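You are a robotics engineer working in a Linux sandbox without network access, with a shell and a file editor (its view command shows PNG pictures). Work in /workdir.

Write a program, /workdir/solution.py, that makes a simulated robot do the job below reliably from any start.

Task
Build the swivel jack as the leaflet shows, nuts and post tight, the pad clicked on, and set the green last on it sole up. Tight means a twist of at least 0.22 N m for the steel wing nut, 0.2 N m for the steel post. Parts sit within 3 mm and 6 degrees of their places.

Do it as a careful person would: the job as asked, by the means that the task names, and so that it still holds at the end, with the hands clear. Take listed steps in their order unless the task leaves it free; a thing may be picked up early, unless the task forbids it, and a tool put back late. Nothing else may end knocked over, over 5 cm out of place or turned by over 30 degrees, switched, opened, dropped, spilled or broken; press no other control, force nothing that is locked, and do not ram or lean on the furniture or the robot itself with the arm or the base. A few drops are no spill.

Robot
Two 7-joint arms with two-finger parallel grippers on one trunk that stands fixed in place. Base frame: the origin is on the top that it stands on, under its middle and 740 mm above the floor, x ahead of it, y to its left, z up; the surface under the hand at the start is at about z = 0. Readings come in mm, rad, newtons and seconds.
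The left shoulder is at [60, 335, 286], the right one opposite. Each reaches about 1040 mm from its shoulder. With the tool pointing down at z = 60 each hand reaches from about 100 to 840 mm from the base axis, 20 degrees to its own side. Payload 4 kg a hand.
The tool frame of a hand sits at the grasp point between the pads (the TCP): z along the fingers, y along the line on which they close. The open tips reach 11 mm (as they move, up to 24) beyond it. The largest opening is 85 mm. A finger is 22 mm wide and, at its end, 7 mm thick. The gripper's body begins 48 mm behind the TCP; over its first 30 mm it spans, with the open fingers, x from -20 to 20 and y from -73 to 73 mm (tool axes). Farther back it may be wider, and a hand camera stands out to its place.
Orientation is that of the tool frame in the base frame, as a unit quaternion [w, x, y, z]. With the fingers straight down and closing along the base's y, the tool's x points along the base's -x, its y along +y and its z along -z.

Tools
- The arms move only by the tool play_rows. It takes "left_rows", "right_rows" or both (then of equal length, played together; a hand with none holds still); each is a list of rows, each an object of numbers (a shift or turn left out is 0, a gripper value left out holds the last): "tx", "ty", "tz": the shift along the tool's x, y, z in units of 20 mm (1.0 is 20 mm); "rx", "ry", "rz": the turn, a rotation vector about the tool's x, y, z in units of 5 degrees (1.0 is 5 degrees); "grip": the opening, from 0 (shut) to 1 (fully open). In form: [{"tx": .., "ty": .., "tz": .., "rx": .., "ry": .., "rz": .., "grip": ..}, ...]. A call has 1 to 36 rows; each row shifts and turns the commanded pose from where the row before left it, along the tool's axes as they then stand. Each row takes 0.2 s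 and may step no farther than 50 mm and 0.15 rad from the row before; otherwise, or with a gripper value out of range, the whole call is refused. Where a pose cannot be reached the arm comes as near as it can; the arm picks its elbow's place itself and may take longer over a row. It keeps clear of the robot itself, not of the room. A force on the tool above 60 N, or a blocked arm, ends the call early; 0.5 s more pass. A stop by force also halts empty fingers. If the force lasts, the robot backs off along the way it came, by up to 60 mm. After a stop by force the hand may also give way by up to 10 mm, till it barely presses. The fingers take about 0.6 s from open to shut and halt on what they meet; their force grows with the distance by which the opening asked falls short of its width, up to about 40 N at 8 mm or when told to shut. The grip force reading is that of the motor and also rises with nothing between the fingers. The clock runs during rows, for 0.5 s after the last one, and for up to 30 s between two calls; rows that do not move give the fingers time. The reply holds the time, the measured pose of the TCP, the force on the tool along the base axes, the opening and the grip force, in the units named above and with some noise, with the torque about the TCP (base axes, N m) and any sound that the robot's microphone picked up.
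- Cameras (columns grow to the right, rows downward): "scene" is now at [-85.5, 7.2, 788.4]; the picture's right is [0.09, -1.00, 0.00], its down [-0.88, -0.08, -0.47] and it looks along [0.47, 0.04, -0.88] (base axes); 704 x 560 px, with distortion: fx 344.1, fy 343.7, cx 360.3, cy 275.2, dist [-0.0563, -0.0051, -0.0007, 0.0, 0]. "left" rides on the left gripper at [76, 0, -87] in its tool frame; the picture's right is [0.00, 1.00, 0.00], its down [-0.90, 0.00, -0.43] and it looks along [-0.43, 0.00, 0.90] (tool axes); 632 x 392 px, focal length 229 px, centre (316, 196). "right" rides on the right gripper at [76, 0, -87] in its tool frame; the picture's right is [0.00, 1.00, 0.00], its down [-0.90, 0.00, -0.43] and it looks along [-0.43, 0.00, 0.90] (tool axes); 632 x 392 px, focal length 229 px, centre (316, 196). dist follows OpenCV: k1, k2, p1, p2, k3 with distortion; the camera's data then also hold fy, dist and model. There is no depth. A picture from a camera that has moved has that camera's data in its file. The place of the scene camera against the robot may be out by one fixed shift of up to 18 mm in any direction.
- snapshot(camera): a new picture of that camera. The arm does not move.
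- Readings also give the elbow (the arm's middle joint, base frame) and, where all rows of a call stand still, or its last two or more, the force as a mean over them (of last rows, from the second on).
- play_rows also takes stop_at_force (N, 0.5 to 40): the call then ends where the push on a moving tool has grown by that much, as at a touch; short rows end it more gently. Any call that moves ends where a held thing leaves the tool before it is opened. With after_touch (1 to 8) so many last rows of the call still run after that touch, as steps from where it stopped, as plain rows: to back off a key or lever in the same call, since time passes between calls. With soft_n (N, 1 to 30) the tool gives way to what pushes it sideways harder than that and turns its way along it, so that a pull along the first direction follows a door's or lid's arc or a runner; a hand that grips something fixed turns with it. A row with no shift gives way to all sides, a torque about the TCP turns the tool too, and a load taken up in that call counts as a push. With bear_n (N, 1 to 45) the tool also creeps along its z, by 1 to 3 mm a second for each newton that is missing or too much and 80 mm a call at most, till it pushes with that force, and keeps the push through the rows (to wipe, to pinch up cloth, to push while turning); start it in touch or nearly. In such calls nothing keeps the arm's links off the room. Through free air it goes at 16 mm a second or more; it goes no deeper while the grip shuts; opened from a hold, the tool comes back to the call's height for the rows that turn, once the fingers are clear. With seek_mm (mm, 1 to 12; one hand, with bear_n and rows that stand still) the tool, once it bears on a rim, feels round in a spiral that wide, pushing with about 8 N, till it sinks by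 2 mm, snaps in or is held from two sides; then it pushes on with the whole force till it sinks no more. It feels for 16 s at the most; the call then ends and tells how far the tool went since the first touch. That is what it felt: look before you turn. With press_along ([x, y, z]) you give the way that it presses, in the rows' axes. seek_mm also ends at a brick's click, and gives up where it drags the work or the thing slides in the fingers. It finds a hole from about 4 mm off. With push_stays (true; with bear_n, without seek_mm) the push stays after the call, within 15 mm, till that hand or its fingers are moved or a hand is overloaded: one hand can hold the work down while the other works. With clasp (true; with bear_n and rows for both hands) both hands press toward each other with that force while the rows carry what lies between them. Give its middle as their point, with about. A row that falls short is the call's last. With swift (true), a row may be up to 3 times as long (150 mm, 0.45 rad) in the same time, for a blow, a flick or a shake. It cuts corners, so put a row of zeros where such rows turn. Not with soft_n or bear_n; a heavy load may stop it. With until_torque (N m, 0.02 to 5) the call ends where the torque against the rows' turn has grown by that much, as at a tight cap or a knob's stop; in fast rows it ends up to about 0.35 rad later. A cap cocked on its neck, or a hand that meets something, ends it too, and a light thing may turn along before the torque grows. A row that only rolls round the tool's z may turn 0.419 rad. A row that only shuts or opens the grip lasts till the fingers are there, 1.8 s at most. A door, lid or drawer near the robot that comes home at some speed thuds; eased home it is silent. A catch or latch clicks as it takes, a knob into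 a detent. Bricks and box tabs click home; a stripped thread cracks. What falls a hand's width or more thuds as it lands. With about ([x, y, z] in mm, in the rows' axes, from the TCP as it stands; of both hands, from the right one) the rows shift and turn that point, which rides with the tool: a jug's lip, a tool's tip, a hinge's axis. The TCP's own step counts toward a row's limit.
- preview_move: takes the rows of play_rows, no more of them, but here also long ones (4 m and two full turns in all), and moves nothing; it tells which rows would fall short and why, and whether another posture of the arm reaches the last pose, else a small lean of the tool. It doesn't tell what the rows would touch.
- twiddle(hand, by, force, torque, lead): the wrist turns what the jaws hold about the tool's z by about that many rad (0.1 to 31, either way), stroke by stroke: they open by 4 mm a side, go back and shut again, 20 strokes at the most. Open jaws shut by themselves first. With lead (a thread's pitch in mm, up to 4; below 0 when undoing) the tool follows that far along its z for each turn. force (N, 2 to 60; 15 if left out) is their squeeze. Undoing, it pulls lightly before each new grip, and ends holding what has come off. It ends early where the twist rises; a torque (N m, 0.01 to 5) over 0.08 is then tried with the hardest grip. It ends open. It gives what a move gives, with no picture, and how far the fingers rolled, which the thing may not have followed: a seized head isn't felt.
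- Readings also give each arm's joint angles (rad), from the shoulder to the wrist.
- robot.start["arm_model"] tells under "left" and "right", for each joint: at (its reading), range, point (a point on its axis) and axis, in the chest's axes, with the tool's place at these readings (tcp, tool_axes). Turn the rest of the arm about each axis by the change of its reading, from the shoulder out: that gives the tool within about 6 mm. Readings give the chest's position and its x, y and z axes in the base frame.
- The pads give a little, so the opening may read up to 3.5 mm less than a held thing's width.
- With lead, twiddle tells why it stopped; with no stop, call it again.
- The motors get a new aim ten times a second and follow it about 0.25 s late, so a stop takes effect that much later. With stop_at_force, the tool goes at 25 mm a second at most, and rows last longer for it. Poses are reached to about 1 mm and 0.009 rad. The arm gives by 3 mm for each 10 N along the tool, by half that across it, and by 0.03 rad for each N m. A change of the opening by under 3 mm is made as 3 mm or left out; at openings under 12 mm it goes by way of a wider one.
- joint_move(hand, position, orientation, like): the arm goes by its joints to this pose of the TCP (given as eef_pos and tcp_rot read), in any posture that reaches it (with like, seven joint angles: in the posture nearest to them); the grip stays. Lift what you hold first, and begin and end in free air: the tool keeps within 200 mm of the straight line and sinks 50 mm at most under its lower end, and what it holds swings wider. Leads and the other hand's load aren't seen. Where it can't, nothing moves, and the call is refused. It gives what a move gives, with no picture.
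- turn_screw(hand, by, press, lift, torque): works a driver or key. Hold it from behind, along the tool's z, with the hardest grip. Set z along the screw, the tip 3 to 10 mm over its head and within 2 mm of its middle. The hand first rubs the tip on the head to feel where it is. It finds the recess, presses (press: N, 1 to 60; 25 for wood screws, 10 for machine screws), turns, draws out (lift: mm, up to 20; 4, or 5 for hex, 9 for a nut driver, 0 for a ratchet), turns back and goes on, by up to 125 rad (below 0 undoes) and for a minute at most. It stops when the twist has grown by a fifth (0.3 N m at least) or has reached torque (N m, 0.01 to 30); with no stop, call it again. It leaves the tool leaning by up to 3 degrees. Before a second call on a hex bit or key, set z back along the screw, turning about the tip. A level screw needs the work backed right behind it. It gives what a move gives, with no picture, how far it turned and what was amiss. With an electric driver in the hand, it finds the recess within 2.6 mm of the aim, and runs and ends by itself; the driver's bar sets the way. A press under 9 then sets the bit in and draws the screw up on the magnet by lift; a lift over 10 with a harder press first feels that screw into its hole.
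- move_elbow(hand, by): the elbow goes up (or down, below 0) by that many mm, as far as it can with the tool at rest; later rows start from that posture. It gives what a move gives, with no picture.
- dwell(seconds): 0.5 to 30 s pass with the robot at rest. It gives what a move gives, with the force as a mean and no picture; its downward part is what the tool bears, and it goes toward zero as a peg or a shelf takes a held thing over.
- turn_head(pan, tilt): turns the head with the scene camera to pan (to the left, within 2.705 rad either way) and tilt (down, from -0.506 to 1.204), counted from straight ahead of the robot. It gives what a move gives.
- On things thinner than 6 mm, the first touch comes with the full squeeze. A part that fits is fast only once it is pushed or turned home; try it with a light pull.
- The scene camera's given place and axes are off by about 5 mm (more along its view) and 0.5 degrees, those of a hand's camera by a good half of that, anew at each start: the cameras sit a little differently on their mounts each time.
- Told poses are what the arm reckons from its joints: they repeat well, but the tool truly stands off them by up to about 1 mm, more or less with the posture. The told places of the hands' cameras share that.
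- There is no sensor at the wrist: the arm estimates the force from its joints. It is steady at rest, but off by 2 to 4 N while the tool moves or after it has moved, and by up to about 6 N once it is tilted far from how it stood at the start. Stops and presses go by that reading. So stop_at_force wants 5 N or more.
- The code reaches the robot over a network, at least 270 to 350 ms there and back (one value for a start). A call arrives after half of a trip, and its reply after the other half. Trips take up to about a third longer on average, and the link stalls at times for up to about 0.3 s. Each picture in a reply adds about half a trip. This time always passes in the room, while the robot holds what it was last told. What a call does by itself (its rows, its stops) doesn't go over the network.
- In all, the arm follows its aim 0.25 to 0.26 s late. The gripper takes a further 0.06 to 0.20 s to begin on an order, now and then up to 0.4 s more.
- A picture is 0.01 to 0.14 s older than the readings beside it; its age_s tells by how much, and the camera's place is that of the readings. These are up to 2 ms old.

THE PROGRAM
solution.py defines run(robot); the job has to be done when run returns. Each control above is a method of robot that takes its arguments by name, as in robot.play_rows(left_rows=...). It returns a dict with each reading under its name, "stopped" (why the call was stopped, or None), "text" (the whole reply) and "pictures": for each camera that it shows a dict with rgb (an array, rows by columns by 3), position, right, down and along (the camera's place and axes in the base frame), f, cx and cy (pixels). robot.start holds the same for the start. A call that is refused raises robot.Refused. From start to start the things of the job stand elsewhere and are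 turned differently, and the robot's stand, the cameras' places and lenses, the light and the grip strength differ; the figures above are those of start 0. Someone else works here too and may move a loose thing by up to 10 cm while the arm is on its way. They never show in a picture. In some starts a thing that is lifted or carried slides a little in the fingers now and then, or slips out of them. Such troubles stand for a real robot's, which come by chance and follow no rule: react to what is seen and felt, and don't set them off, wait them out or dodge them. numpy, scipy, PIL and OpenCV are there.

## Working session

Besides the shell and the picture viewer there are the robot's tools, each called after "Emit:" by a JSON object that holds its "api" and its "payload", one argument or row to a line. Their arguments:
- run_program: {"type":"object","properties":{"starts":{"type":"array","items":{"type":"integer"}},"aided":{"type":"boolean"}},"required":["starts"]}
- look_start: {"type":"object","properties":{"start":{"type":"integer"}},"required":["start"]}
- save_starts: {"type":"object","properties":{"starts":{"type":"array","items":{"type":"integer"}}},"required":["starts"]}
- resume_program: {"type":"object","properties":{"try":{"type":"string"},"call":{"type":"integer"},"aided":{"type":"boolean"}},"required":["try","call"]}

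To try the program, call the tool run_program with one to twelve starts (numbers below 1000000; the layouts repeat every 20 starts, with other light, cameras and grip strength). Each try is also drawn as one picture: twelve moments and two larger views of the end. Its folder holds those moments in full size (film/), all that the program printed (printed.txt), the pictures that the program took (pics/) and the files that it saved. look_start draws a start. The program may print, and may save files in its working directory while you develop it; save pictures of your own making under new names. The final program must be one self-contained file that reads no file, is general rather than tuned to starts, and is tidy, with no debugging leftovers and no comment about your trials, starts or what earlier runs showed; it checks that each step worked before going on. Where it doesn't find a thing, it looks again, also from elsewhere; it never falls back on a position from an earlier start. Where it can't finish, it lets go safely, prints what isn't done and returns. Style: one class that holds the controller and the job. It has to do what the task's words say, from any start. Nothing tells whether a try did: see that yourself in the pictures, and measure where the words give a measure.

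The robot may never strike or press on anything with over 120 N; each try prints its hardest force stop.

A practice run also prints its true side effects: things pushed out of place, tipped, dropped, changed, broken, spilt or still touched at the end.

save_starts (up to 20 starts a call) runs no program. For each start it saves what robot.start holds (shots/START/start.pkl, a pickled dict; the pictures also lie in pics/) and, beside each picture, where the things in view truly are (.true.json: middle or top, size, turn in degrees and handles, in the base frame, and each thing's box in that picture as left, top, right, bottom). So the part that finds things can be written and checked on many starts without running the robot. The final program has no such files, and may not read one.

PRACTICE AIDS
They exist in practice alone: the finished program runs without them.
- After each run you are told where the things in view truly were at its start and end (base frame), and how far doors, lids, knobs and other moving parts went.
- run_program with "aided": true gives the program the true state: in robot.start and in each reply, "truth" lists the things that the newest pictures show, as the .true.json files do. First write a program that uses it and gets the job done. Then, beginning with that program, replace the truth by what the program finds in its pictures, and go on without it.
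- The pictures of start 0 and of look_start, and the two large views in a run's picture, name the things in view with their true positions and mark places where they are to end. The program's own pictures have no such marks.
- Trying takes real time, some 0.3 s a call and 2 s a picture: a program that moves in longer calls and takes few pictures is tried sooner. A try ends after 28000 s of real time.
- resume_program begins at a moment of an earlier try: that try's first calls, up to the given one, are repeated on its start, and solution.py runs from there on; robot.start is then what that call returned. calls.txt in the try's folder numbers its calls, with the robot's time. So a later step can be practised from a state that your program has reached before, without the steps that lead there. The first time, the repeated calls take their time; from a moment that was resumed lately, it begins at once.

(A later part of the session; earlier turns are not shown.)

```bash
cd /workdir; ls; ls runs | tail -30; diff -r src_017 src | head -300
```

```text
dev
pics
runs
shots
solution.py
src
src_014
src_015
src_016
src_017
src_019
start0
states
view
014_start6
015_start0
015_start1
015_start5
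015_start6
016_start0
016_start17
016_start2
016_start9
017_start20
017_start21
017_start22
017_start23
017_start24
017_start25
017_start26
017_start27
017_start28
017_start29
018_start24
019_start30
019_start31
019_start32
019_start33
019_start34
019_start35
019_start36
019_start37
019_start38
019_start39
diff -r src_017/b_kit.py src/b_kit.py
22c22
< def kind(shape, holds=(), rests=(UPRIGHT,), period=0, reversible=False, floor_gap=1.0, least=0.16):
---
> def kind(shape, holds=(), rests=(UPRIGHT,), period=0, reversible=False, least=0.16):
29c29
<     shape.colour, shape.floor_gap, shape.least = shape.solids[0].colour, floor_gap, least
---
>     shape.colour, shape.least = shape.solids[0].colour, least
42,53c42,54
<     def heel(z, back, front, wide, fullness):
<         around = disc(1, sides=28)
<         x, y = (np.sign(around) * np.abs(around) ** (2 / fullness)).T
<         return np.c_[(back + front) / 2 + (front - back) / 2 * x, wide * y, np.full(28, z)]
< 
<     def forefoot(x, wide, low, high):
<         side = (0.86, 0), (0.97, 0.1), (1, 0.3), (0.92, 0.55), (0.72, 0.8), (0.35, 0.97)
<         return [(x, sign * wide * y, low + (high - low) * z) for y, z in side for sign in (-1, 1)]
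< 
<     rear = [heel(*row) for row in ((0, -106, 0, 27.5, 3), (12, -112, -4, 29.5, 2.8), (38, -111, 5, 28, 2.5),
<                                    (65, -105, 3, 25, 2.2), (90, -100, -7.5, 22.3, 2))]
<     neck = [heel(z, -101, -7.5, 22.3, 2) for z in (85, LAST_HEIGHT)]
---
>     def rounded_end(z, end, length, wide):
>         a = np.radians(np.arange(-90, 91, 15))
>         return np.c_[end + length * (1 - np.cos(a)), wide * np.sin(a), np.full(len(a), z)]
> 
>     def neck(z):
>         return [rounded_end(z, -100, 32, 21.2), rounded_end(z, -7.3, -42, 21.2)]
> 
>     def forefoot(x, middle, wide, low, high):
>         side = (0.94, 0), (1, 0.25), (0.96, 0.55), (0.83, 0.8), (0.59, 0.97)
>         return [(x, middle + sign * wide * y, low + (high - low) * z) for y, z in side for sign in (-1, 1)]
> 
>     heel = [rounded_end(*row) for row in ((0, -107.2, 31, 28.1), (9, -110.7, 32, 29.8), (24, -112, 31, 28.7),
>                                           (42, -109.8, 33.5, 27), (65, -104.6, 36.5, 24.7), (65, 7.3, -42, 24.2))]
55,58c56,60
<         (-50, 30, 0, 65), (-20, 33, 0, 72), (0, 35.5, 0, 71), (16, 37, 0, 57), (32, 39.5, 0, 46), (48, 40, 0, 42),
<         (64, 39, 0, 38), (80, 34.5, 1, 34), (95, 25.5, 5, 30.5), (105, 17.5, 5, 27), (111.5, 4, 7, 19))]
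<     pieces = rear, neck, front[:3], front[2:5], front[4:]
<     return model([(GREEN, np.vstack(piece)) for piece in pieces], [(LAST_HOLE, 0, 5.5, None, LAST_HEIGHT)], step=3)
---
>         (-45, 0, 28.9, 0, 58), (-20, 0, 30.3, 0, 71), (0, 0, 33.7, 0, 58), (14, 0, 36.5, 0, 51), (30, 0, 39.1, 0, 45),
>         (48, 0.6, 39.7, 0, 41.5), (64, 1.2, 38.5, 0.8, 36), (80, 2, 34, 2, 32.3), (95, 3, 25.8, 4.5, 29.8),
>         (105, 3.6, 15.9, 6.8, 27.7), (111, 4, 4.2, 8.4, 23))]
>     pieces = heel + neck(87) + front[:1], neck(84) + neck(LAST_HEIGHT), front[:3], front[2:5], front[4:]
>     return model([(GREEN, np.vstack(piece)) for piece in pieces], [(LAST_HOLE, 0, 5.4, None, LAST_HEIGHT)], step=3)
61c63
< LAST_HOLE, LAST_HEIGHT, WAIST = -65.5, 109, 66
---
> LAST_HOLE, LAST_HEIGHT, WAIST = -64.7, 109, 66
104,105c106
<         [across(14, 21, 38, 0, 90, depth=12, slant=9)], (*ON_WINGS, ON_HUB, UPRIGHT),
<         period=180, floor_gap=0.0, least=0.2),
---
>         [across(14, 21, 38, 0, 90, depth=12, slant=14)], (*ON_WINGS, ON_HUB, UPRIGHT), period=180, least=0.2),
117,118c118,119
< TRUNK = model([(GREY, turned((52, 0), (52, 130), sides=12)), (GREY, box((-60, 78), (-25, 36), (70, 130))),
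<                (GREY, turned((46, 130), (46, 800), sides=12))]
---
> TRUNK = model([(GREY, turned((58, 0), (58, 136), sides=12)), (GREY, box((-66, 85), (-32, 43), (64, 136))),
>                (GREY, turned((53, 136), (53, 800), sides=12))]
diff -r src_017/e_arm.py src/e_arm.py
33c33
<     shape.in_view = Record(solids=shape.solids[:5])
---
>     shape.in_view = Record(solids=shape.solids[:5], corners=shape.corners)
diff -r src_017/g_class.py src/g_class.py
115c115,122
<         return self.go(hand, goal, then, opening) or self.untwist(hand, 1.4) and self.go(hand, goal, then, opening)
---
>         return (self.go(hand, goal, then, opening) or self.unroll(hand) and self.go(hand, goal, then, opening)
>                 or self.untwist(hand, 1.4) and self.go(hand, goal, then, opening))
> 
>     def unroll(self, hand):
>         """Turns a wrist that is near the end of its roll back toward the middle."""
>         roll = self.reading[hand + "_joint angles"][6] * (1 if hand == "left" else -1)
>         way = rolled(self.aimed[hand], -75 * np.sign(roll), 15)
>         return abs(roll) > 2.2 and all(self.room(hand, T, 11) > 10 for T in way) and not self.follow(hand, way)
diff -r src_017/h_job.py src/h_job.py
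19a20,21
>             if len(seen) < 3:
>                 raise RuntimeError(f"the {hand} hand does not get over the bed plate")
122c124
<                     floor = self.floor_under(points, 1) + shape.floor_gap if floor is None else floor
---
>                     floor = self.floor_under(points, 1) + 1 if floor is None else floor
156c158
<                     clearance(hand_shape(width), shifted(S, 30 * UP), self.fixtures[:1], 30) > 25
---
>                     clearance(hand_shape(width), shifted(S, 30 * UP), self.fixtures[:1], 30) > 18
178c180
<             if spare is not None and self.fits_at(hand, at, width + 2, others, (1.5 - thing.shape.floor_gap,)):
---
>             if spare is not None and self.fits_at(hand, at, width + 2, others, (0.5,)):
diff -r src_017/i_put.py src/i_put.py
0a1,13
>     def descend(self, hand, goal, opening):
>         """Comes straight down to the goal with the fingers at that opening, unless they meet something."""
>         start = self.aimed[hand]
>         above = shifted(goal, (start[2, 3] - goal[2, 3] - 5) * UP)
>         self.follow(hand, between(start, above, 5, 4) + between(above, goal, 5), opening, stop_at_force=9)
> 
>     def level_wings(self, nut, plan):
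>         """Rolls a lying wing nut under the fingertips until its wings are level, or it would turn over in the grip."""
>         rolls_by = 8 * nut.T[2, 0] * unit(nut.T[:3, 0] * (1, 1, 0))
>         self.descend(plan.hand, shifted(plan.at, rolls_by / 2 + 10 * UP), 26)
>         self.set_opening(plan.hand, plan.opening)
>         plan.at = shifted(plan.at, 0.7 * rolls_by)
> 
3,5c16,19
<         hand, start = plan.hand, self.aimed[plan.hand]
<         above = shifted(plan.at, (start[2, 3] - plan.at[2, 3] - 5) * UP)
<         self.follow(hand, between(start, above, 5, 4) + between(above, plan.at, 5), plan.opening, stop_at_force=9)
---
>         hand = plan.hand
>         if thing.name == "wing nut" and abs(tilt_of(thing.T) - 90) < 12:
>             self.level_wings(thing, plan)
>         self.descend(hand, plan.at, plan.opening)
97a112,125
>     def sight(self, hand, place, goal):
>         """Measures the held thing and what it goes onto with the hand's own camera. False if the bed has moved off."""
>         view, base = self.look(hand), place.on
>         self.regard(hand, view)
>         if not self.refit_bed(view):
>             self.find_bed_again(hand)
>             return False
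>         self.refit(view, base)
>         if place.fine and slant_of(goal) < 15:
>             forward = unit(self.tool(hand)[:3, 0] * (1, 1, 0))
>             T, share = self.pinpoint(hand, base.shape, base.T, view, lambda: self.in_front_of(base))
>             base.T = shifted(T, -(share @ forward) * forward)
>         return True
> 
100c128
<         thing, base = self.held[hand], place.on
---
>         thing = self.held[hand]
105c133
<         if not base:
---
>         if not place.on:
107,113c135
<         view = self.look(hand)
<         self.regard(hand, view)
<         if thing.name == "last":  # it hides the jack from this hand's camera
<             view = self.look_at(partner(hand), base.T[:3, 3], [110, 140, 80], 280, (-50, -35))
<             self.make_way(hand)
<         if view and not self.refit_bed(view):
<             self.find_bed_again(partner(hand) if thing.name == "last" else hand)
---
>         if not place.sight(hand, place, goal) or not self.holding(hand):
115,120d136
<         if view:
<             self.refit(view, base)
<         if place.fine and slant_of(goal) < 15:
<             forward = unit(self.tool(hand)[:3, 0] * (1, 1, 0))
<             T, share = self.pinpoint(hand, base.shape, base.T, view, lambda: self.in_front_of(base))
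<             base.T = shifted(T, -(share @ forward) * forward)
125c141
<         return pose(exact[:3, 3], (spin(turn) @ exact)[:3, :3]) @ inverse(thing.in_hand) if self.holding(hand) else None
---
>         return pose(exact[:3, 3], (spin(turn) @ exact)[:3, :3]) @ inverse(thing.in_hand)
148,150d163
<     def unload(self, hand):
<         self.rise(hand, GIVE * self.force(hand)[2])
< 
154c167
<         nearly = min(place.nearly, place.entry / 2)
---
>         nearly = min(6, place.entry / 2)
228a242,243
>         hold = thing.shape.holds[0]
>         thing.grip = pose((hold.frame[2, 3] - hold.depth + finger_tip(hold.width)) * UP, thing.grip[:3, :3])
349c364
<         for _ in range(3):
---
>         for _ in range(place.tries):
434,463c449,470
<     def room_around(self, thing, spot):
<         """How far a spot is from the other things, from a step in its floor and from where the robot is in the way."""
<         level = self.floor_under(spot[None])
<         steps = [far for far in range(5, 60, 5) if np.ptp(np.r_[level, self.floor_under(spot + turned((far, 0)))]) > 2]
<         spans = [np.linalg.norm((apply(T, shape.skin) - spot)[:, :2], axis=1).min() - 70 * (shape is TRUNK)
<                  for shape, T in self.obstacles(thing) if shape is not BOARD]
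<         return min(60, *steps, *spans)
< 
<     def nudge(self, thing):
<         """Drags a thing that no grip serves, under the shut fingertips, to where there is more room."""
<         body, others = apply(thing.T, thing.shape.solids[0].corners), self.obstacles(thing)
<         top = np.r_[body.mean(0)[:2], apply(thing.T, thing.shape.corners)[:, 2].max()]
<         level, least = self.floor_under(top[None]), min(1, clearance(thing.shape, shifted(thing.T, 2 * UP), others) - 0.3)
<         moves = [far * spin(way)[:3, 0] for far in (30, 60, 100) for way in range(0, 360, 20)]
<         moves.sort(key=lambda move: np.linalg.norm(move) / 10 + np.linalg.norm((top + move)[:2] - (330, 0)) / 20
<                    - self.room_around(thing, top + move))
<         move = next((move for move in moves if all(
<             self.floor_under(top[None] + share * move) == level
<             and clearance(thing.shape, shifted(thing.T, share * move + 2 * UP), others) > least
<             for share in np.linspace(0.1, 1, 10))), None)
<         if move is None:
<             return
<         options = []
<         for hand, yaw, lean in product(HANDS, range(0, 360, 30), (0, 12, -12, 24, -24)):
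<             T = shifted(pointing_down(yaw, lean), top) @ pose((0, 0, -finger_tip(0)))
<             options.append((strain_at(hand, T, shifted(T, move)) + overwound(hand, T) + abs(lean) / 15, hand, T))
<         options = [(cost, hand, shifted(T, 3 * UP)) for cost, hand, T in options if cost < 6 and all(
<             self.fits_at(hand, shifted(T, share * move + 3 * UP), 0, others, (0, 40)) for share in (0, 0.5, 1))]
<         for _ in range(8 * bool(options)):
<             _, hand, T = min(options, key=lambda option: option[0] + self.wariness(*option[1:]))
---
>     def pinches(self, thing):
>         """Ways to close the fingers on the thing's body just anyhow, as (cost, hand, the tool's pose, width)."""
>         points, body = apply(thing.T, thing.shape.skin), apply(thing.T, thing.shape.solids[0].corners.mean(0))
>         for yaw, lean, aside in product(range(0, 360, 15), (0, 15, -15, 30, -30), (0, 6, -6)):
>             T = shifted(pointing_down(yaw, lean), body) @ pose((aside, 0, -17))
>             local = apply(inverse(T), points)
>             sides = np.percentile(local[np.abs(local[:, 0]) < 13, 1], (0, 100))
>             T, width = T @ pose((0, sides.mean(), 0)), np.ptp(sides)
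>             if width < FULLY_OPEN - 10:
>                 tips = apply(T, box((-11, 11), (-width / 2 - 12, 0, width / 2 + 12), (finger_tip(0.7 * width),)))
>                 lift = (self.floor_under(tips, 1) + 1.5 - tips[:, 2]).max()
>                 depth = body[2] + 5 - tips[:, 2].min() - lift
>                 for hand in HANDS if depth > 1 else ():
>                     at = shifted(T, lift * UP)
>                     cost = width / 6 + 20 / depth + abs(lean) / 20 + abs(aside) / 8 + overwound(hand, at)
>                     yield cost + strain_at(hand, at, shifted(at, 60 * UP)) + 2 * self.wariness(hand, at), hand, at, width
> 
>     def shift(self, thing):
>         """Takes a thing that no proper grip serves from whichever side there is room, and lays it on a free spot."""
>         options = ((hand, at, width) for cost, hand, at, width in sorted(self.pinches(thing), key=lambda way: way[0])
>                    if cost < np.inf and self.fits_at(hand, at, width + 10, self.obstacles()))
>         for hand, at, width in islice(options, 8):
465,470c472,479
<             if self.travel(hand, shifted(T, 40 * UP), [T, shifted(T, move)], 0):
<                 self.lower(hand, T, 6, -15, 6)
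<                 self.follow(hand, between(self.aimed[hand], shifted(self.aimed[hand], move), 5), bear_n=7,
<                             press_along=(-T[2, :3]).tolist())
<                 self.rise(hand, 60)
<                 thing.T = shifted(thing.T, move)
---
>             self.shun(hand, at)
>             if self.travel(hand, self.hover(hand, at, 50), [at], width + 10):
>                 self.descend(hand, at, width + 10)
>                 self.set_opening(hand, 0)
>                 if self.width(hand) > 2.5:
>                     self.note_held(hand, thing, inverse(self.tool(hand)) @ thing.T, self.look(hand))
>                 self.rise(hand, 40, 10)
>                 self.put_down(hand)
472d480
<             self.shun(hand, T)
478,479c486,487
<         usual = dict(on=None, keyed=0, entry=0, drop=0, nearly=6, slant=51, sweep=0, fine=False, fix=self.slide_in,
<                      finish=self.seated)
---
>         usual = dict(on=None, keyed=0, entry=0, drop=0, slant=51, sweep=0, fine=False, tries=3, sight=self.sight,
>                      fix=self.slide_in, finish=self.seated)
554c562
<                     self.nudge(thing)
---
>                     self.shift(thing)
diff -r src_017/k_build.py src/k_build.py
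39a40,69
>     def sight_last(self, hand, place, goal):
>         """The last hides the jack from its own hand's camera, so the other hand looks at both from two sides."""
>         last, pin, views = self.held[hand], place.on, []
>         for yaws in ([45, 55, 65], [95, 85, 105]):
>             view = self.look_at(partner(hand), apply(pin.T, (0, 0, 70)), yaws, 240, (-70, -55))
>             if view and self.refit_bed(view):
>                 self.refit(view, pin)
>                 view.pin = pin.T
>                 views.append(view)
>             elif view:
>                 self.find_bed_again(partner(hand))
>         self.make_way(hand)
>         for view in views:
>             view.T = shifted(view.T, (pin.T - view.pin)[:3, 3])
>         shape, tool, sole = last.shape, self.tool(hand), self.look(hand)
>         others = [*self.obstacles(), (hand_shape(WAIST).in_view, tool)]
>         poses = [fit(shape, tool @ pose(turn=(0, pivot, 0)) @ last.in_hand, [*views, sole], (5, 1, 5, 1, 8, 1),
>                      (10, 7, 5, 4, 3, 2, 2), others, tool[:3, :3]) for pivot in (0, 6, -6, 12, -12, 20, -20)]
>         T = max(poses, key=lambda T: edge_support(shape, T, views, others))
>         T = fit(shape, T, views, (2, 2, 0.3, 0.01, 0.01, 0.01), (3, 2, 2), others)
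>         seen = edge_support(shape, T, views, others) > 0.2
>         if seen:
>             last.in_hand = inverse(tool) @ T
>         return seen
> 
>     def ease_on(self, hand, place, goal):
>         """Lowers the last onto its pin without feeling for it, since a push would swing it round in the fingers."""
>         self.lower(hand, goal, place.entry, -0.7, 8)
>         return self.height_over(hand, goal) < 11 and self.holding(hand)
> 
81c111,112
<         self.set_last(self.place_on(pin, 0, 0, 86, 28, sole_up, keyed=360, nearly=11, finish=self.rests_on_jack))
---
>         self.set_last(self.place_on(pin, 0, 0, 86, 28, sole_up, keyed=360, tries=10, sight=self.sight_last,
>                                     fix=self.ease_on, finish=self.rests_on_jack))
88c119
<         except RuntimeError as trouble:
---
```

```bash
cd /workdir; wc src/*; cat src/i_put.py | sed -n 1,330p
```

```text
   181    875   6803 src/a_geo.py
   122   1060   7399 src/b_kit.py
   148    946   7250 src/c_vis.py
    87    553   4507 src/d_find.py
   165   1112   7392 src/e_arm.py
   352   2337  20457 src/g_class.py
   234   1746  14232 src/h_job.py
   577   3549  30996 src/i_put.py
   125    870   7446 src/k_build.py
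     4      3     48 src/z_run.py
  1995  13051 106530 total
    def descend(self, hand, goal, opening):
        """Comes straight down to the goal with the fingers at that opening, unless they meet something."""
        start = self.aimed[hand]
        above = shifted(goal, (start[2, 3] - goal[2, 3] - 5) * UP)
        self.follow(hand, between(start, above, 5, 4) + between(above, goal, 5), opening, stop_at_force=9)

    def level_wings(self, nut, plan):
        """Rolls a lying wing nut under the fingertips until its wings are level, or it would turn over in the grip."""
        rolls_by = 8 * nut.T[2, 0] * unit(nut.T[:3, 0] * (1, 1, 0))
        self.descend(plan.hand, shifted(plan.at, rolls_by / 2 + 10 * UP), 26)
        self.set_opening(plan.hand, plan.opening)
        plan.at = shifted(plan.at, 0.7 * rolls_by)

    def take(self, thing, plan):
        """Grips the thing as planned, looks how it sits in the fingers and lifts it. False if they do not find it."""
        hand = plan.hand
        if thing.name == "wing nut" and abs(tilt_of(thing.T) - 90) < 12:
            self.level_wings(thing, plan)
        self.descend(hand, plan.at, plan.opening)
        if self.height_over(hand, plan.at) < 3:
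            slip = apply(inverse(self.tool(hand)), plan.at[:3, 3]) * (1, 0, 1)
            self.set_opening(hand, 0)
            if -5 < self.width(hand) - plan.width < 3:
                view, tool, planned = self.look(hand), self.tool(hand), shifted(inverse(plan.grip), slip)
                seen = inverse(tool) @ fit(thing.shape, tool @ planned, [view], (1.5, 1, 0.3, 0.2, 1, 0.3),
                                           (6, 4, 3, 2, 2), axes=tool[:3, :3])
                if plan.pinpointed and (np.array(gap(seen, planned)) < (2.5, 4)).all():
                    seen = shifted(planned, (0, (seen - planned)[1, 3], 0))
                thing.grip = plan.grip
                self.note_held(hand, thing, seen, view)
                self.rise(hand, 40, 15)
                return self.holding(hand)
            self.set_opening(hand, plan.opening)
        self.shun(hand, plan.at)
        self.rise(hand, 60)
        return False

    def note_held(self, hand, thing, in_hand, view):
        thing.hand, thing.in_hand, thing.width, self.held[hand] = hand, in_hand, self.width(hand), thing
        thing.seems = self.seeming(hand, in_hand, view, (5, 4, 3, 2, 2))[1]

    def gripping(self, hand):
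        return self.held[hand] is not None and abs(self.width(hand) - self.held[hand].width) < 4

    def holding(self, hand):
        """Whether the hand still holds its thing as it took it. One that has fallen is forgotten, to be found anew."""
        thing = self.held[hand]
        if thing and not self.gripping(hand):
            self.set_opening(hand, 0)
            if self.width(hand) < 2:
                thing.T, thing.hand, self.held[hand] = self.tool(hand) @ thing.in_hand, None, None
                self.forget(thing)
        return self.gripping(hand)

    def carried(self):
        return [(thing.shape, self.tool(hand) @ thing.in_hand) for hand, thing in self.held.items() if thing]

    def seeming(self, hand, start, view, reaches):
        """The edge support and the pose in the hand that best fits the view, if the thing is free to slide."""
        shape, tool = self.held[hand].shape, self.tool(hand)
        T = fit(shape, tool @ start, [view], (5, 1, 5, 0.2, 8, 0.3), reaches, axes=tool[:3, :3])
        return edge_support(shape, T, [view]), inverse(tool) @ T

    def regard(self, hand, view):
        """Follows the held thing if the view shows that it has slid in the fingers since it was last seen."""
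        thing = self.held[hand]
        support, seems = self.seeming(hand, thing.seems, view, (3, 2, 2))
        rival, elsewhere = self.seeming(hand, thing.seems, view, (14, 10, 7, 5, 4, 3, 2, 2))
        if rival > 0.05 + 1.2 * support:
            seems = elsewhere
        before, after = (apply(T, thing.shape.corners) for T in (thing.seems, seems))
        if np.linalg.norm(np.cross(unit(before - CAMERA), after - before), axis=1).mean() > 0.9:
            thing.in_hand, thing.seems = seems @ inverse(thing.seems) @ thing.in_hand, seems

    def move_bed(self, T):
        self.bed.T = T
        for thing in self.things:
            if thing.built and thing is not self.bed:
                thing.T = T @ thing.on_bed

    def refit_bed(self, view):
        """Measures the bed again in a new view. False if it is not there."""
        others = self.obstacles(self.bed) + self.carried()
        level = pose((*self.bed.T[:2, 3], BED_LEVEL), (0, 0, heading(self.bed.T[:3, 0])))
        T = fit(BED, level, [view], (1.5, 1.5, 0.3, 0.01, 0.01, 0.3), (5, 3, 2, 2), others)
        if edge_support(BED, T, [view], others) < 0.3:
            far = fit(BED, level, [view], (15, 15, 0.3, 0.01, 0.01, 10), (24, 18, 12, 8, 5, 3, 2, 2), others)
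            T = max((T, far), key=lambda T: edge_support(BED, T, [view], others) - 0.06 * (T is far))
        self.move_bed(T)
        return edge_support(BED, T, [view], others) > 0.2

    def refit(self, view, thing):
        """Measures a built part again where it sits on the bed. The swivel arm may have swung round."""
        if thing is self.bed:
            return
        shape, others, T = thing.shape, self.in_front_of(thing), self.bed.T @ thing.on_bed
        if thing.name == "swivel arm" and edge_support(shape, T, [view], others) < 0.2:
            T = T @ spin(max(range(-60, 61), key=lambda turn: edge_support(shape, T @ spin(turn), [view], others)
                             - 0.08 * bool(turn)))
        thing.T = fit(shape, T, [view], (0.4, 0.4, 0.02, 0.01, 0.01, 0.5), (3, 2, 2), others)
        thing.on_bed = inverse(self.bed.T) @ thing.T

    def in_front_of(self, thing):
        return self.carried() + (self.obstacles(thing) if self.knows(thing) else [])

    def find_bed_again(self, hand):
        view = self.look_at(hand, self.bed.T[:3, 3], distance=330)
        T = self.find_bed(view) if view and not self.refit_bed(view) else None
        if T is not None:
            self.move_bed(T @ spin(180 * (gap(T, self.bed.T)[1] > 90)))

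    def sight(self, hand, place, goal):
        """Measures the held thing and what it goes onto with the hand's own camera. False if the bed has moved off."""
        view, base = self.look(hand), place.on
        self.regard(hand, view)
        if not self.refit_bed(view):
            self.find_bed_again(hand)
            return False
        self.refit(view, base)
        if place.fine and slant_of(goal) < 15:
            forward = unit(self.tool(hand)[:3, 0] * (1, 1, 0))
            T, share = self.pinpoint(hand, base.shape, base.T, view, lambda: self.in_front_of(base))
            base.T = shifted(T, -(share @ forward) * forward)
        return True

    def aim(self, hand, place, seat):
        """Looks at the held thing over its place. Returns the tool's pose that seats it, or None."""
        thing = self.held[hand]
        goal = seat @ inverse(thing.in_hand)
        over = self.hover(hand, goal, place.entry + 36)
        if not self.travel(hand, over, [goal, *rolled(goal, place.sweep, 60)]) or not self.holding(hand):
            return None
        if not place.on:
            return goal
        if not place.sight(hand, place, goal) or not self.holding(hand):
            return None
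        exact = place.seats()[0]
        turn = yaw_between(exact, self.tool(hand) @ thing.in_hand)
        if place.keyed:
            turn = place.keyed * round(turn / place.keyed)
        return pose(exact[:3, 3], (spin(turn) @ exact)[:3, :3]) @ inverse(thing.in_hand)

    def centre(self, hand, goal):
        """Takes out what the tool is off sideways from the goal."""
        off = (goal - self.tool(hand))[:3, 3] * (1, 1, 0)
        if 0.25 < np.linalg.norm(off) < 2:
            self.glide(hand, shifted(self.aimed[hand], off))

    def lower(self, hand, goal, entry, end, force):
        """Lowers the held thing until the tool is `end` above the goal or meets something."""
        if not self.glide(hand, shifted(goal, (entry + 3) * UP), 12):
            off = 0.5 * (goal - self.tool(hand))[:3, 3] * (1, 1, 0)
            inside, last = (shifted(goal, off + z * UP) for z in (max(entry - 4, end), end))
            self.follow(hand, between(self.aimed[hand], inside, 1.2) + between(inside, last, 5), stop_at_force=force)

    def height_over(self, hand, goal):
        return self.tool(hand)[2, 3] - goal[2, 3]

    def press(self, hand, force, **options):
        """Pushes straight down with that force."""
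        return self.follow(hand, [self.aimed[hand]] * 3, bear_n=force,
                           press_along=(-self.aimed[hand][2, :3]).tolist(), **options)

    def slide_in(self, hand, place, goal):
        """Slides the held thing onto its shaft or into its hole, feeling for it if need be."""
        self.lower(hand, goal, place.entry, -0.7, 9)
        nearly = min(6, place.entry / 2)
        for width in (4, 6):
            if self.height_over(hand, goal) > nearly and self.holding(hand):
                self.rise(hand, 2)
                self.press(hand, 14, seek_mm=width)
        return self.height_over(hand, goal) < nearly and self.holding(hand)

    def start_in(self, hand, place, goal):
        """Just starts the held thing in its hole or on its stud, from where it slides down by itself.

        Where it meets the rim it is lifted and tried a little aside, mostly in the direction that the camera tells worst.
        """
        axes = spin(heading(goal[:3, 1]))[:3, [1, 0]]
        for aside in ((0, 0), (1.6, 0), (-1.6, 0), (3.2, 0), (-3.2, 0), (0.8, 1.4), (-0.8, -1.4), (-0.8, 1.4), (0.8, -1.4)):
            spot = shifted(goal, axes @ aside)
            self.lower(hand, spot, place.entry, place.drop, 6)
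            if not self.holding(hand):
                break
            if self.height_over(hand, spot) < (place.drop + place.entry) / 2 + 0.4:
                self.centre(hand, spot)
                return True
            self.rise(hand, place.entry + 4 - (self.aimed[hand] - spot)[2, 3])
        return False

    def set_down(self, hand, place, goal):
        self.lower(hand, goal, 4, place.drop / 2 - 0.5, 6)
        return self.holding(hand)

    def holds_fast(self, hand):
        """Whether the held thing withstands a light pull."""
        start = self.tool(hand)
        for _ in range(5):
            if self.force(hand)[2] > -7 and self.height_over(hand, start) < 3.5:
                self.rise(hand, 2)
        fast = self.force(hand)[2] < -7 and self.holding(hand)
        self.rise(hand, GIVE * self.force(hand)[2] - self.height_over(hand, start))
        return fast

    def twist(self, hand):
        """The torque that the fingers were holding, found by opening them."""
        before = self.reading[hand + "_moment"][2]
        self.set_opening(hand, self.held[hand].width + 8)
        return before - self.reading[hand + "_moment"][2]

    def stroke(self, hand):
        """How far the tool can roll on from here, if it is then to roll back by half a turn; 0 if not at all."""
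        start = self.aimed[hand]
        return next((angle for angle in (180, 165, 195, 150, 210, 120, 90, 60) if self.in_reach(
            hand, [start, *rolled(start, angle, 45), *rolled(start @ spin(angle), -180, 45)])), 0)

    def regrip(self, hand, thread):
        """Opens, rolls back by half a turn and grips again. Returns how far the next stroke can go, if at all."""
        start = pose(thread.at, upright(self.aimed[hand])[:3, :3])
        if self.follow(hand, [self.aimed[hand], start, *rolled(start, -180)], self.held[hand].width + 8):
            return 0
        self.raise_elbow(hand, 130)
        if np.linalg.norm(self.tool(hand)[:3, 3] - thread.at) > 1.8:
            self.aimed[hand] = self.tool(hand)
            self.glide(hand, pose(thread.at, self.aimed[hand][:3, :3]))
        self.set_opening(hand, 0)
        return self.stroke(hand)

    def wind(self, hand, thread, angle, step, **options):
        """Turns the gripped thing clockwise along its thread. Returns the part of the angle that is left."""
        first = self.tool(hand)
        self.follow(hand, rolled(self.aimed[hand], angle, step), **options)
        done = (90 - yaw_between(first, self.tool(hand))) % 360 - 90
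        thread.depth -= LEAD * done / 360
        if done > 140:
            thread.at[:2] += 0.4 * ((first + self.tool(hand))[:2, 3] / 2 - thread.at[:2])
        return angle - done

    def screw_on(self, hand, place, goal):
        """Starts the held thing on its thread, unless it is on it already, and tightens it."""
        thing, angle = self.held[hand], place.sweep
        hold = thing.shape.holds[0]
        thing.grip = pose((hold.frame[2, 3] - hold.depth + finger_tip(hold.width)) * UP, thing.grip[:3, :3])
        thread = Record(at=(goal @ thing.in_hand)[:3, 3] + (thing.grip[2, 3] + place.drop) * UP, depth=0)
        if self.height_over(hand, goal) > place.entry + 10:
            self.lower(hand, goal, place.entry, 0, 7)
        else:
            angle = self.stroke(hand)
            if self.holds_fast(hand):
                return self.tighten(hand, thread, angle)
        for _ in range(3):
            if not (angle and self.holding(hand) and self.height_over(hand, goal) < place.entry + 4):
                break
            turning = rolled(self.aimed[hand] @ thing.in_hand, -angle, 10)
            self.follow(hand, [T @ inverse(thing.in_hand) for T in turning], bear_n=5)
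            thread.depth = self.height_over(hand, goal)
            if self.gripping(hand) and self.holds_fast(hand):
                return self.tighten(hand, thread, 0)
            angle = self.gripping(hand) and self.regrip(hand, thread)
        if self.held[hand] and not self.gripping(hand):
            self.let_go(hand, 50)
        return False

    def tighten(self, hand, thread, left):
        """Runs the thing down its thread in half turns, slowly at the end, until it withstands the twist."""
        for _ in range(24):
            left = left if left > 10 else self.regrip(hand, thread)
            if not left or not self.gripping(hand):
                break
            close = thread.depth < 3
            left = self.wind(hand, thread, left, 5 if close else 23, until_torque=0.4 if close else 0.7)
            if self.gripping(hand) and (left > 10 or self.reading["stopped"]):
                left, thread.depth = left - 4 + self.wind(hand, thread, 4, 2), 0
                if self.twist(hand) > TIGHT:
                    return True
                self.set_opening(hand, 0)
            if not self.gripping(hand):
                break
        self.let_go(hand, 50)
        return False

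    def click_on(self, pad, hand, T):
        """Presses the pad onto its peg with the shut fingertips, harder and harder until it is heard to snap."""
        top = pose(apply(T, (0, 0, 12 + finger_tip(0))), upright(self.aimed[hand])[:3, :3])
        if not self.snapped:
            self.set_opening(hand, 0)
            self.lower(hand, top, 6, -3, 7)
            for force in (15, 28, 45):
                if not self.snapped:
                    self.press(hand, force)
            if not self.snapped:
                self.rise(hand, -2.5, 1)
            self.follow(hand, between(self.aimed[hand], shifted(top, 50 * UP), 15))
            self.set_opening(hand, 50)
        return self.seated(pad, hand, T)

    def lock_arm(self, pin, hand, T):
        """Takes the index pin from above and swings the arm with it, until it sinks into the block's middle hole."""
        arm = next(thing for thing in self.things if thing.name == "swivel arm")
        home = pose((SPINDLE, 0, 36))
        grips = [(hand, pose((INDEX - SPINDLE, 0, 42 + finger_tip(18))) @ pointing_down(yaw)) for hand in HANDS for yaw in (0, 180)]
        grips.sort(key=lambda pair: strain_at(pair[0], arm.T @ pair[1]) + overwound(pair[0], arm.T @ pair[1])
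                   + 0.5 * (pair[0] != hand))
        pin.T = T
        for hand, grip in grips:
            self.make_way(hand)
            if not self.travel(hand, shifted(arm.T @ grip, 55 * UP), [shifted(arm.T @ grip, -16 * UP)], FULLY_OPEN):
                continue
            view = self.look(hand)
            self.refit_bed(view)
            self.refit(view, arm)
            swivel = yaw_between(self.bed.T, arm.T)
            arc = [self.bed.T @ home @ spin(turn) @ grip for turn in np.linspace(swivel, 0, 2 + int(abs(swivel) / 3))]
            goal = shifted(arc[-1], -16 * UP)
            self.follow(hand, between(self.aimed[hand], arc[0], 5), 45, stop_at_force=9)
            self.set_opening(hand, 0)
            if self.width(hand) > 10:
                self.follow(hand, arc[1:] + between(arc[-1], goal, 2), stop_at_force=9)
                if self.height_over(hand, goal) > 8:
                    self.press(hand, 10, seek_mm=3)
                self.set_opening(hand, 30)
            self.rise(hand, 60)
            if self.seated(pin, hand, self.bed.T @ pose((INDEX, 0, 20))):
                arm.on_bed = home
                self.move_bed(self.bed.T)
                return True
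        return False

    def let_go(self, hand, rise):
        thing = self.held[hand]
```

```bash
cd /workdir; cat src/i_put.py | sed -n 331,640p
```

```text
        thing.T = self.settled(thing.shape, self.levelled(thing.shape, self.tool(hand) @ thing.in_hand))
        thing.hand, thing.views, self.held[hand] = None, [], None
        self.set_opening(hand, thing.width + 9)
        self.rise(hand, rise)

    def seated(self, thing, hand, T):
        """Looks, if need be from another side, whether the thing sits at T, and if so counts it as built."""
        thing.on_bed = inverse(self.bed.T) @ T
        for again in (False, True):
            view = self.look_at(hand, T[:3, 3], distance=200 + thing.shape.radius) if again else self.look(hand)
            if view is not None:
                thing.built = True
                self.refit_bed(view)
                self.refit(view, thing)
                thing.built = edge_support(thing.shape, thing.T, [view], self.obstacles(thing)) > 0.16
                if thing.built:
                    return True
        return False

    def complete(self, hand, place, goal):
        """Fixes the held thing in its place, lets go and checks it. If that fails, the hand may still hold it."""
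        thing = self.held[hand]
        seat = goal @ thing.in_hand
        if not place.fix(hand, place, goal):
            self.rise(hand, place.entry + 15, 5)
            return False
        turn = spin(yaw_between(goal, self.tool(hand)))
        self.let_go(hand, place.entry - place.drop + 45)
        return not place.on or place.finish(thing, hand, pose(seat[:3, 3], (turn @ seat)[:3, :3]))

    def deliver(self, hand, seat, place):
        """Takes the held thing to the place and puts it there, from another side if the first does not serve."""
        thing = self.held[hand]
        for _ in range(place.tries):
            goal = self.aim(hand, place, seat)
            if goal is not None:
                seat = goal @ thing.in_hand
                if slant_of(goal) > place.slant + 5:
                    break
                if self.complete(hand, place, goal):
                    return True
                if place.fine:
                    break
            if not self.holding(hand):
                break
            grip = inverse(thing.in_hand)
            self.shun(hand, seat @ grip)
            seat = (self.landing(hand, thing, place, grip, thing.width, self.tool(hand)) or (0, seat))[1]
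        return False

    def perch(self, hand, thing, place):
        """Looks for the thing anywhere on the shaft or thread of its place. Returns its pose, or None."""
        shape, landing = thing.shape, self.landing(hand, thing, place, thing.grip, thing.width, self.tool(hand))
        if not landing or not self.travel(hand, self.hover(hand, landing[1] @ thing.grip, place.entry + 40),
                                          opening=thing.width + 18):
            return None
        view = self.look(hand)
        self.refit_bed(view)
        place.on.T = self.bed.T @ getattr(place.on, "on_bed", np.eye(4))
        others, yaws = self.obstacles(), range(0, place.keyed or shape.period or 1, 360 if place.keyed else 10)
        poses = [shifted(place.seats()[0] @ spin(yaw), z * UP) for yaw in yaws for z in range(0, place.entry + 3, 2)]
        poses = sorted(poses, key=lambda T: -edge_support(shape, T, [view], others))[:4]
        poses = [fit(shape, T, [view], (0.5, 0.5, 1.5, 3, 3, 5), (3, 2, 2), others) for T in poses]
        T = max(poses, key=lambda T: edge_support(shape, T, [view], others))
        return T if edge_support(shape, T, [view], others) > 0.24 else None

    def rescue(self, hand, thing, place):
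        """Goes on with a thing that has left the fingers over its place and has stayed on its shaft or thread."""
        for _ in range(3):
            if self.held[hand] or np.linalg.norm((thing.T - place.seats()[0])[:2, 3]) > 25:
                break
            self.forget(thing)
            T = self.perch(hand, thing, place)
            if T is None:
                break
            self.things.append(thing)
            seat = place.seats()[0]
            thing.T, height = T, T[2, 3] - seat[2, 3]
            seats = [seat @ spin(yaw_between(seat, T) + yaw) for yaw in range(0, 360, thing.shape.period or 15)]
            if height < 3 and not place.sweep:
                if place.finish(thing, hand, seats[0]):
                    return True
                continue
            goal = min((seat @ thing.grip for seat in seats), key=lambda goal: abs(
                winding(hand, goal) - place.sweep / 2) + 30 * strain_at(hand, goal))
            at = shifted(goal, max(height, place.drop) * UP)
            if self.go(hand, shifted(at, 40 * UP), [at]) and not self.glide(hand, at, 5, stop_at_force=9):
                self.set_opening(hand, 0)
                if abs(self.width(hand) - thing.width) < 4:
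                    self.note_held(hand, thing, inverse(thing.grip), self.look(hand))
                    if self.complete(hand, place, goal):
                        return True
                    continue
            self.set_opening(hand, thing.width + 18)
            self.rise(hand, 50)
        return False

    def put_down(self, hand):
        """Sets what the hand holds, if anything, on a free spot of the board, about as it hangs in the hand."""
        askew, thing = not self.holding(hand), self.held[hand]
        if thing is None:
            return
        shape, T = thing.shape, self.tool(hand) @ thing.in_hand
        if gap(self.levelled(shape, T), T)[1] < 100:
            T = self.levelled(shape, T)
        if askew:  # it may hang a good deal lower than it was gripped
            self.rise(hand, 30)
            thing.in_hand = inverse(self.tool(hand)) @ T
        for spot, turn in product(self.free_spots(thing), (0, yaw_between(T, thing.T))):
            seat = self.settled(shape, pose(spot) @ spin(turn) @ pose(turn=T[:3, :3]) @ pose(-shape.middle))
            goal = seat @ inverse(thing.in_hand)
            if clearance(shape, shifted(seat, 3 * UP), self.obstacles(), 1) > 0 and self.travel(
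                    hand, self.hover(hand, goal, 25), [goal]):
                break
        lowest = apply(self.tool(hand) @ thing.in_hand, thing.shape.corners)[:, 2].min()
        self.glide(hand, shifted(self.aimed[hand], -(lowest + 30 * askew) * UP), 4, stop_at_force=7)
        self.let_go(hand, 60)

    def pinches(self, thing):
        """Ways to close the fingers on the thing's body just anyhow, as (cost, hand, the tool's pose, width)."""
        points, body = apply(thing.T, thing.shape.skin), apply(thing.T, thing.shape.solids[0].corners.mean(0))
        for yaw, lean, aside in product(range(0, 360, 15), (0, 15, -15, 30, -30), (0, 6, -6)):
            T = shifted(pointing_down(yaw, lean), body) @ pose((aside, 0, -17))
            local = apply(inverse(T), points)
            sides = np.percentile(local[np.abs(local[:, 0]) < 13, 1], (0, 100))
            T, width = T @ pose((0, sides.mean(), 0)), np.ptp(sides)
            if width < FULLY_OPEN - 10:
                tips = apply(T, box((-11, 11), (-width / 2 - 12, 0, width / 2 + 12), (finger_tip(0.7 * width),)))
                lift = (self.floor_under(tips, 1) + 1.5 - tips[:, 2]).max()
                depth = body[2] + 5 - tips[:, 2].min() - lift
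                for hand in HANDS if depth > 1 else ():
                    at = shifted(T, lift * UP)
                    cost = width / 6 + 20 / depth + abs(lean) / 20 + abs(aside) / 8 + overwound(hand, at)
                    yield cost + strain_at(hand, at, shifted(at, 60 * UP)) + 2 * self.wariness(hand, at), hand, at, width

    def shift(self, thing):
        """Takes a thing that no proper grip serves from whichever side there is room, and lays it on a free spot."""
        options = ((hand, at, width) for cost, hand, at, width in sorted(self.pinches(thing), key=lambda way: way[0])
                   if cost < np.inf and self.fits_at(hand, at, width + 10, self.obstacles()))
        for hand, at, width in islice(options, 8):
            self.make_way(hand)
            self.shun(hand, at)
            if self.travel(hand, self.hover(hand, at, 50), [at], width + 10):
                self.descend(hand, at, width + 10)
                self.set_opening(hand, 0)
                if self.width(hand) > 2.5:
                    self.note_held(hand, thing, inverse(self.tool(hand)) @ thing.T, self.look(hand))
                self.rise(hand, 40, 10)
                self.put_down(hand)
                return

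    # ------------------------------------------------------------ places

    def place(self, seats, **more):
        """Where a part can go: its seats, the turn between alike ones (0: any), and how it is put there."""
        usual = dict(on=None, keyed=0, entry=0, drop=0, slant=51, sweep=0, fine=False, tries=3, sight=self.sight,
                     fix=self.slide_in, finish=self.seated)
        return Record(seats=seats, **{**usual, **more})

    def place_on(self, base, x, y, z, entry, offset=np.eye(4), **more):
        """A place over a point of a built part, z above the bed's underside, reached `entry` below first touch."""
        def seats():
            return [pose((*apply(base.T, (x, y, 0))[:2], self.bed.T[2, 3] + z), self.bed.T[:3, :3]) @ offset]
        return self.place(seats, on=base, entry=entry, **more)

    def thread_tip(self, base, *at):
        T = base.T @ pose(at)
        return Record(name="thread", shape=THREAD_TIP, T=T, on_bed=inverse(self.bed.T) @ T)

    def free_spots(self, thing):
        """A few spots on the board with room around them for the thing and a hand, and last its own."""
        shape, others, apart = thing.shape, self.obstacles(thing)[2:], []
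        spots = [apply(self.bed.T, (x, y, 0)) for x in range(-330, 331, 30) for y in range(-45, 166, 30)]
        spots = [(min(np.linalg.norm((apply(T, other.skin) - spot)[:, :2], axis=1).min() for other, T in others), spot)
                 for spot in spots if np.allclose(self.floor_under(spot + turned((shape.radius + 12, 0))), BOARD_TOP, atol=2)]
        spots.sort(key=lambda pair: np.linalg.norm(pair[1][:2] - (380, 0)) / 12 - min(pair[0], shape.radius + 55))
        for room, spot in spots:
            if len(apart) < 4 and room > shape.radius + 12 and all(np.linalg.norm(spot - other) > 80 for other in apart):
                apart.append(spot)
        return [*apart, apply(thing.T, shape.middle)]

    def leading_to(self, place, thing, poses):
        """Those of the poses from which the thing could be taken to the place with little trouble."""
        actual, rated = thing.T, []
        for T in poses:
            thing.T = T
            rated += [(plan.cost, T) for plan in islice(self.plans(thing, place), 1)]
        thing.T = actual
        return [T for cost, T in rated if cost < min(cost for cost, _ in rated) + 1.5]

    def resting_places(self, thing, place):
        """Places on the board from which the thing is easier to take: standing, or else lying another way."""
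        shape, spots = thing.shape, self.free_spots(thing)

        def laid(turns):
            return [self.settled(shape, pose(spot) @ turn @ pose(-shape.middle)) for turn in turns for spot in spots]
        if thing.name != "index pin":
            standing = self.leading_to(place, thing, laid(map(spin, range(0, shape.period or 1, 30))))
            if standing and thing.name == "wing nut" and tilt_of(thing.T) > 45:
                for lean in (24, 33):  # it is let go leaning on its rim, and tips upright
                    leaning = [self.settled(shape, T @ pose(turn=(lean, 0, 0))) for T in standing]
                    place = self.place(lambda seats=leaning: seats, keyed=180, drop=3, slant=93 - lean, fix=self.set_down)
                    yield place
            elif standing:
                place = self.place(lambda: standing, keyed=shape.period, fix=self.set_down)
                yield place
        if tilt_of(thing.T) > 45:
            level = self.levelled(shape, self.aliases(thing)[0])
            lying = self.leading_to(place, thing, laid(spin(yaw - heading(level[:3, 2])) @ pose(turn=level[:3, :3])
                                                       for yaw in range(0, 360, 45)))
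            if lying:
                yield self.place(lambda: lying, keyed=360, drop=2, fix=self.set_down)

    def fetch(self, name, place, near):
        """Picks up a part of that name in a grip that suits the place, by way of the board if no one grip serves."""
        stuck = False
        for _ in range(12):
            for hand in HANDS:
                self.put_down(hand)
            thing = self.loose(name, near)
            for target in chain([place], self.resting_places(thing, place)):
                plan = self.approach(thing, target)
                if plan or not self.knows(thing):
                    break
            if plan and self.take(thing, plan):
                if target is place:
                    return thing, plan
                self.deliver(plan.hand, plan.seat, target)
                stuck = False
            elif self.knows(thing) and thing.hand is None:
                if stuck:
                    self.shift(thing)
                self.forget(thing)
                stuck = not stuck
            near = apply(thing.T, thing.shape.middle)
        raise RuntimeError(f"the {name} could not be picked up")

    def fit_part(self, name, place):
        """Fetches a part of that name and puts it in its place."""
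        near = None
        for _ in range(5):
            thing, plan = self.fetch(name, place, near)
            if self.deliver(plan.hand, plan.seat, place) or self.rescue(plan.hand, thing, place):
                return thing
            near = apply(thing.T, thing.shape.middle)
        raise RuntimeError(f"the {name} could not be put in its place")
```

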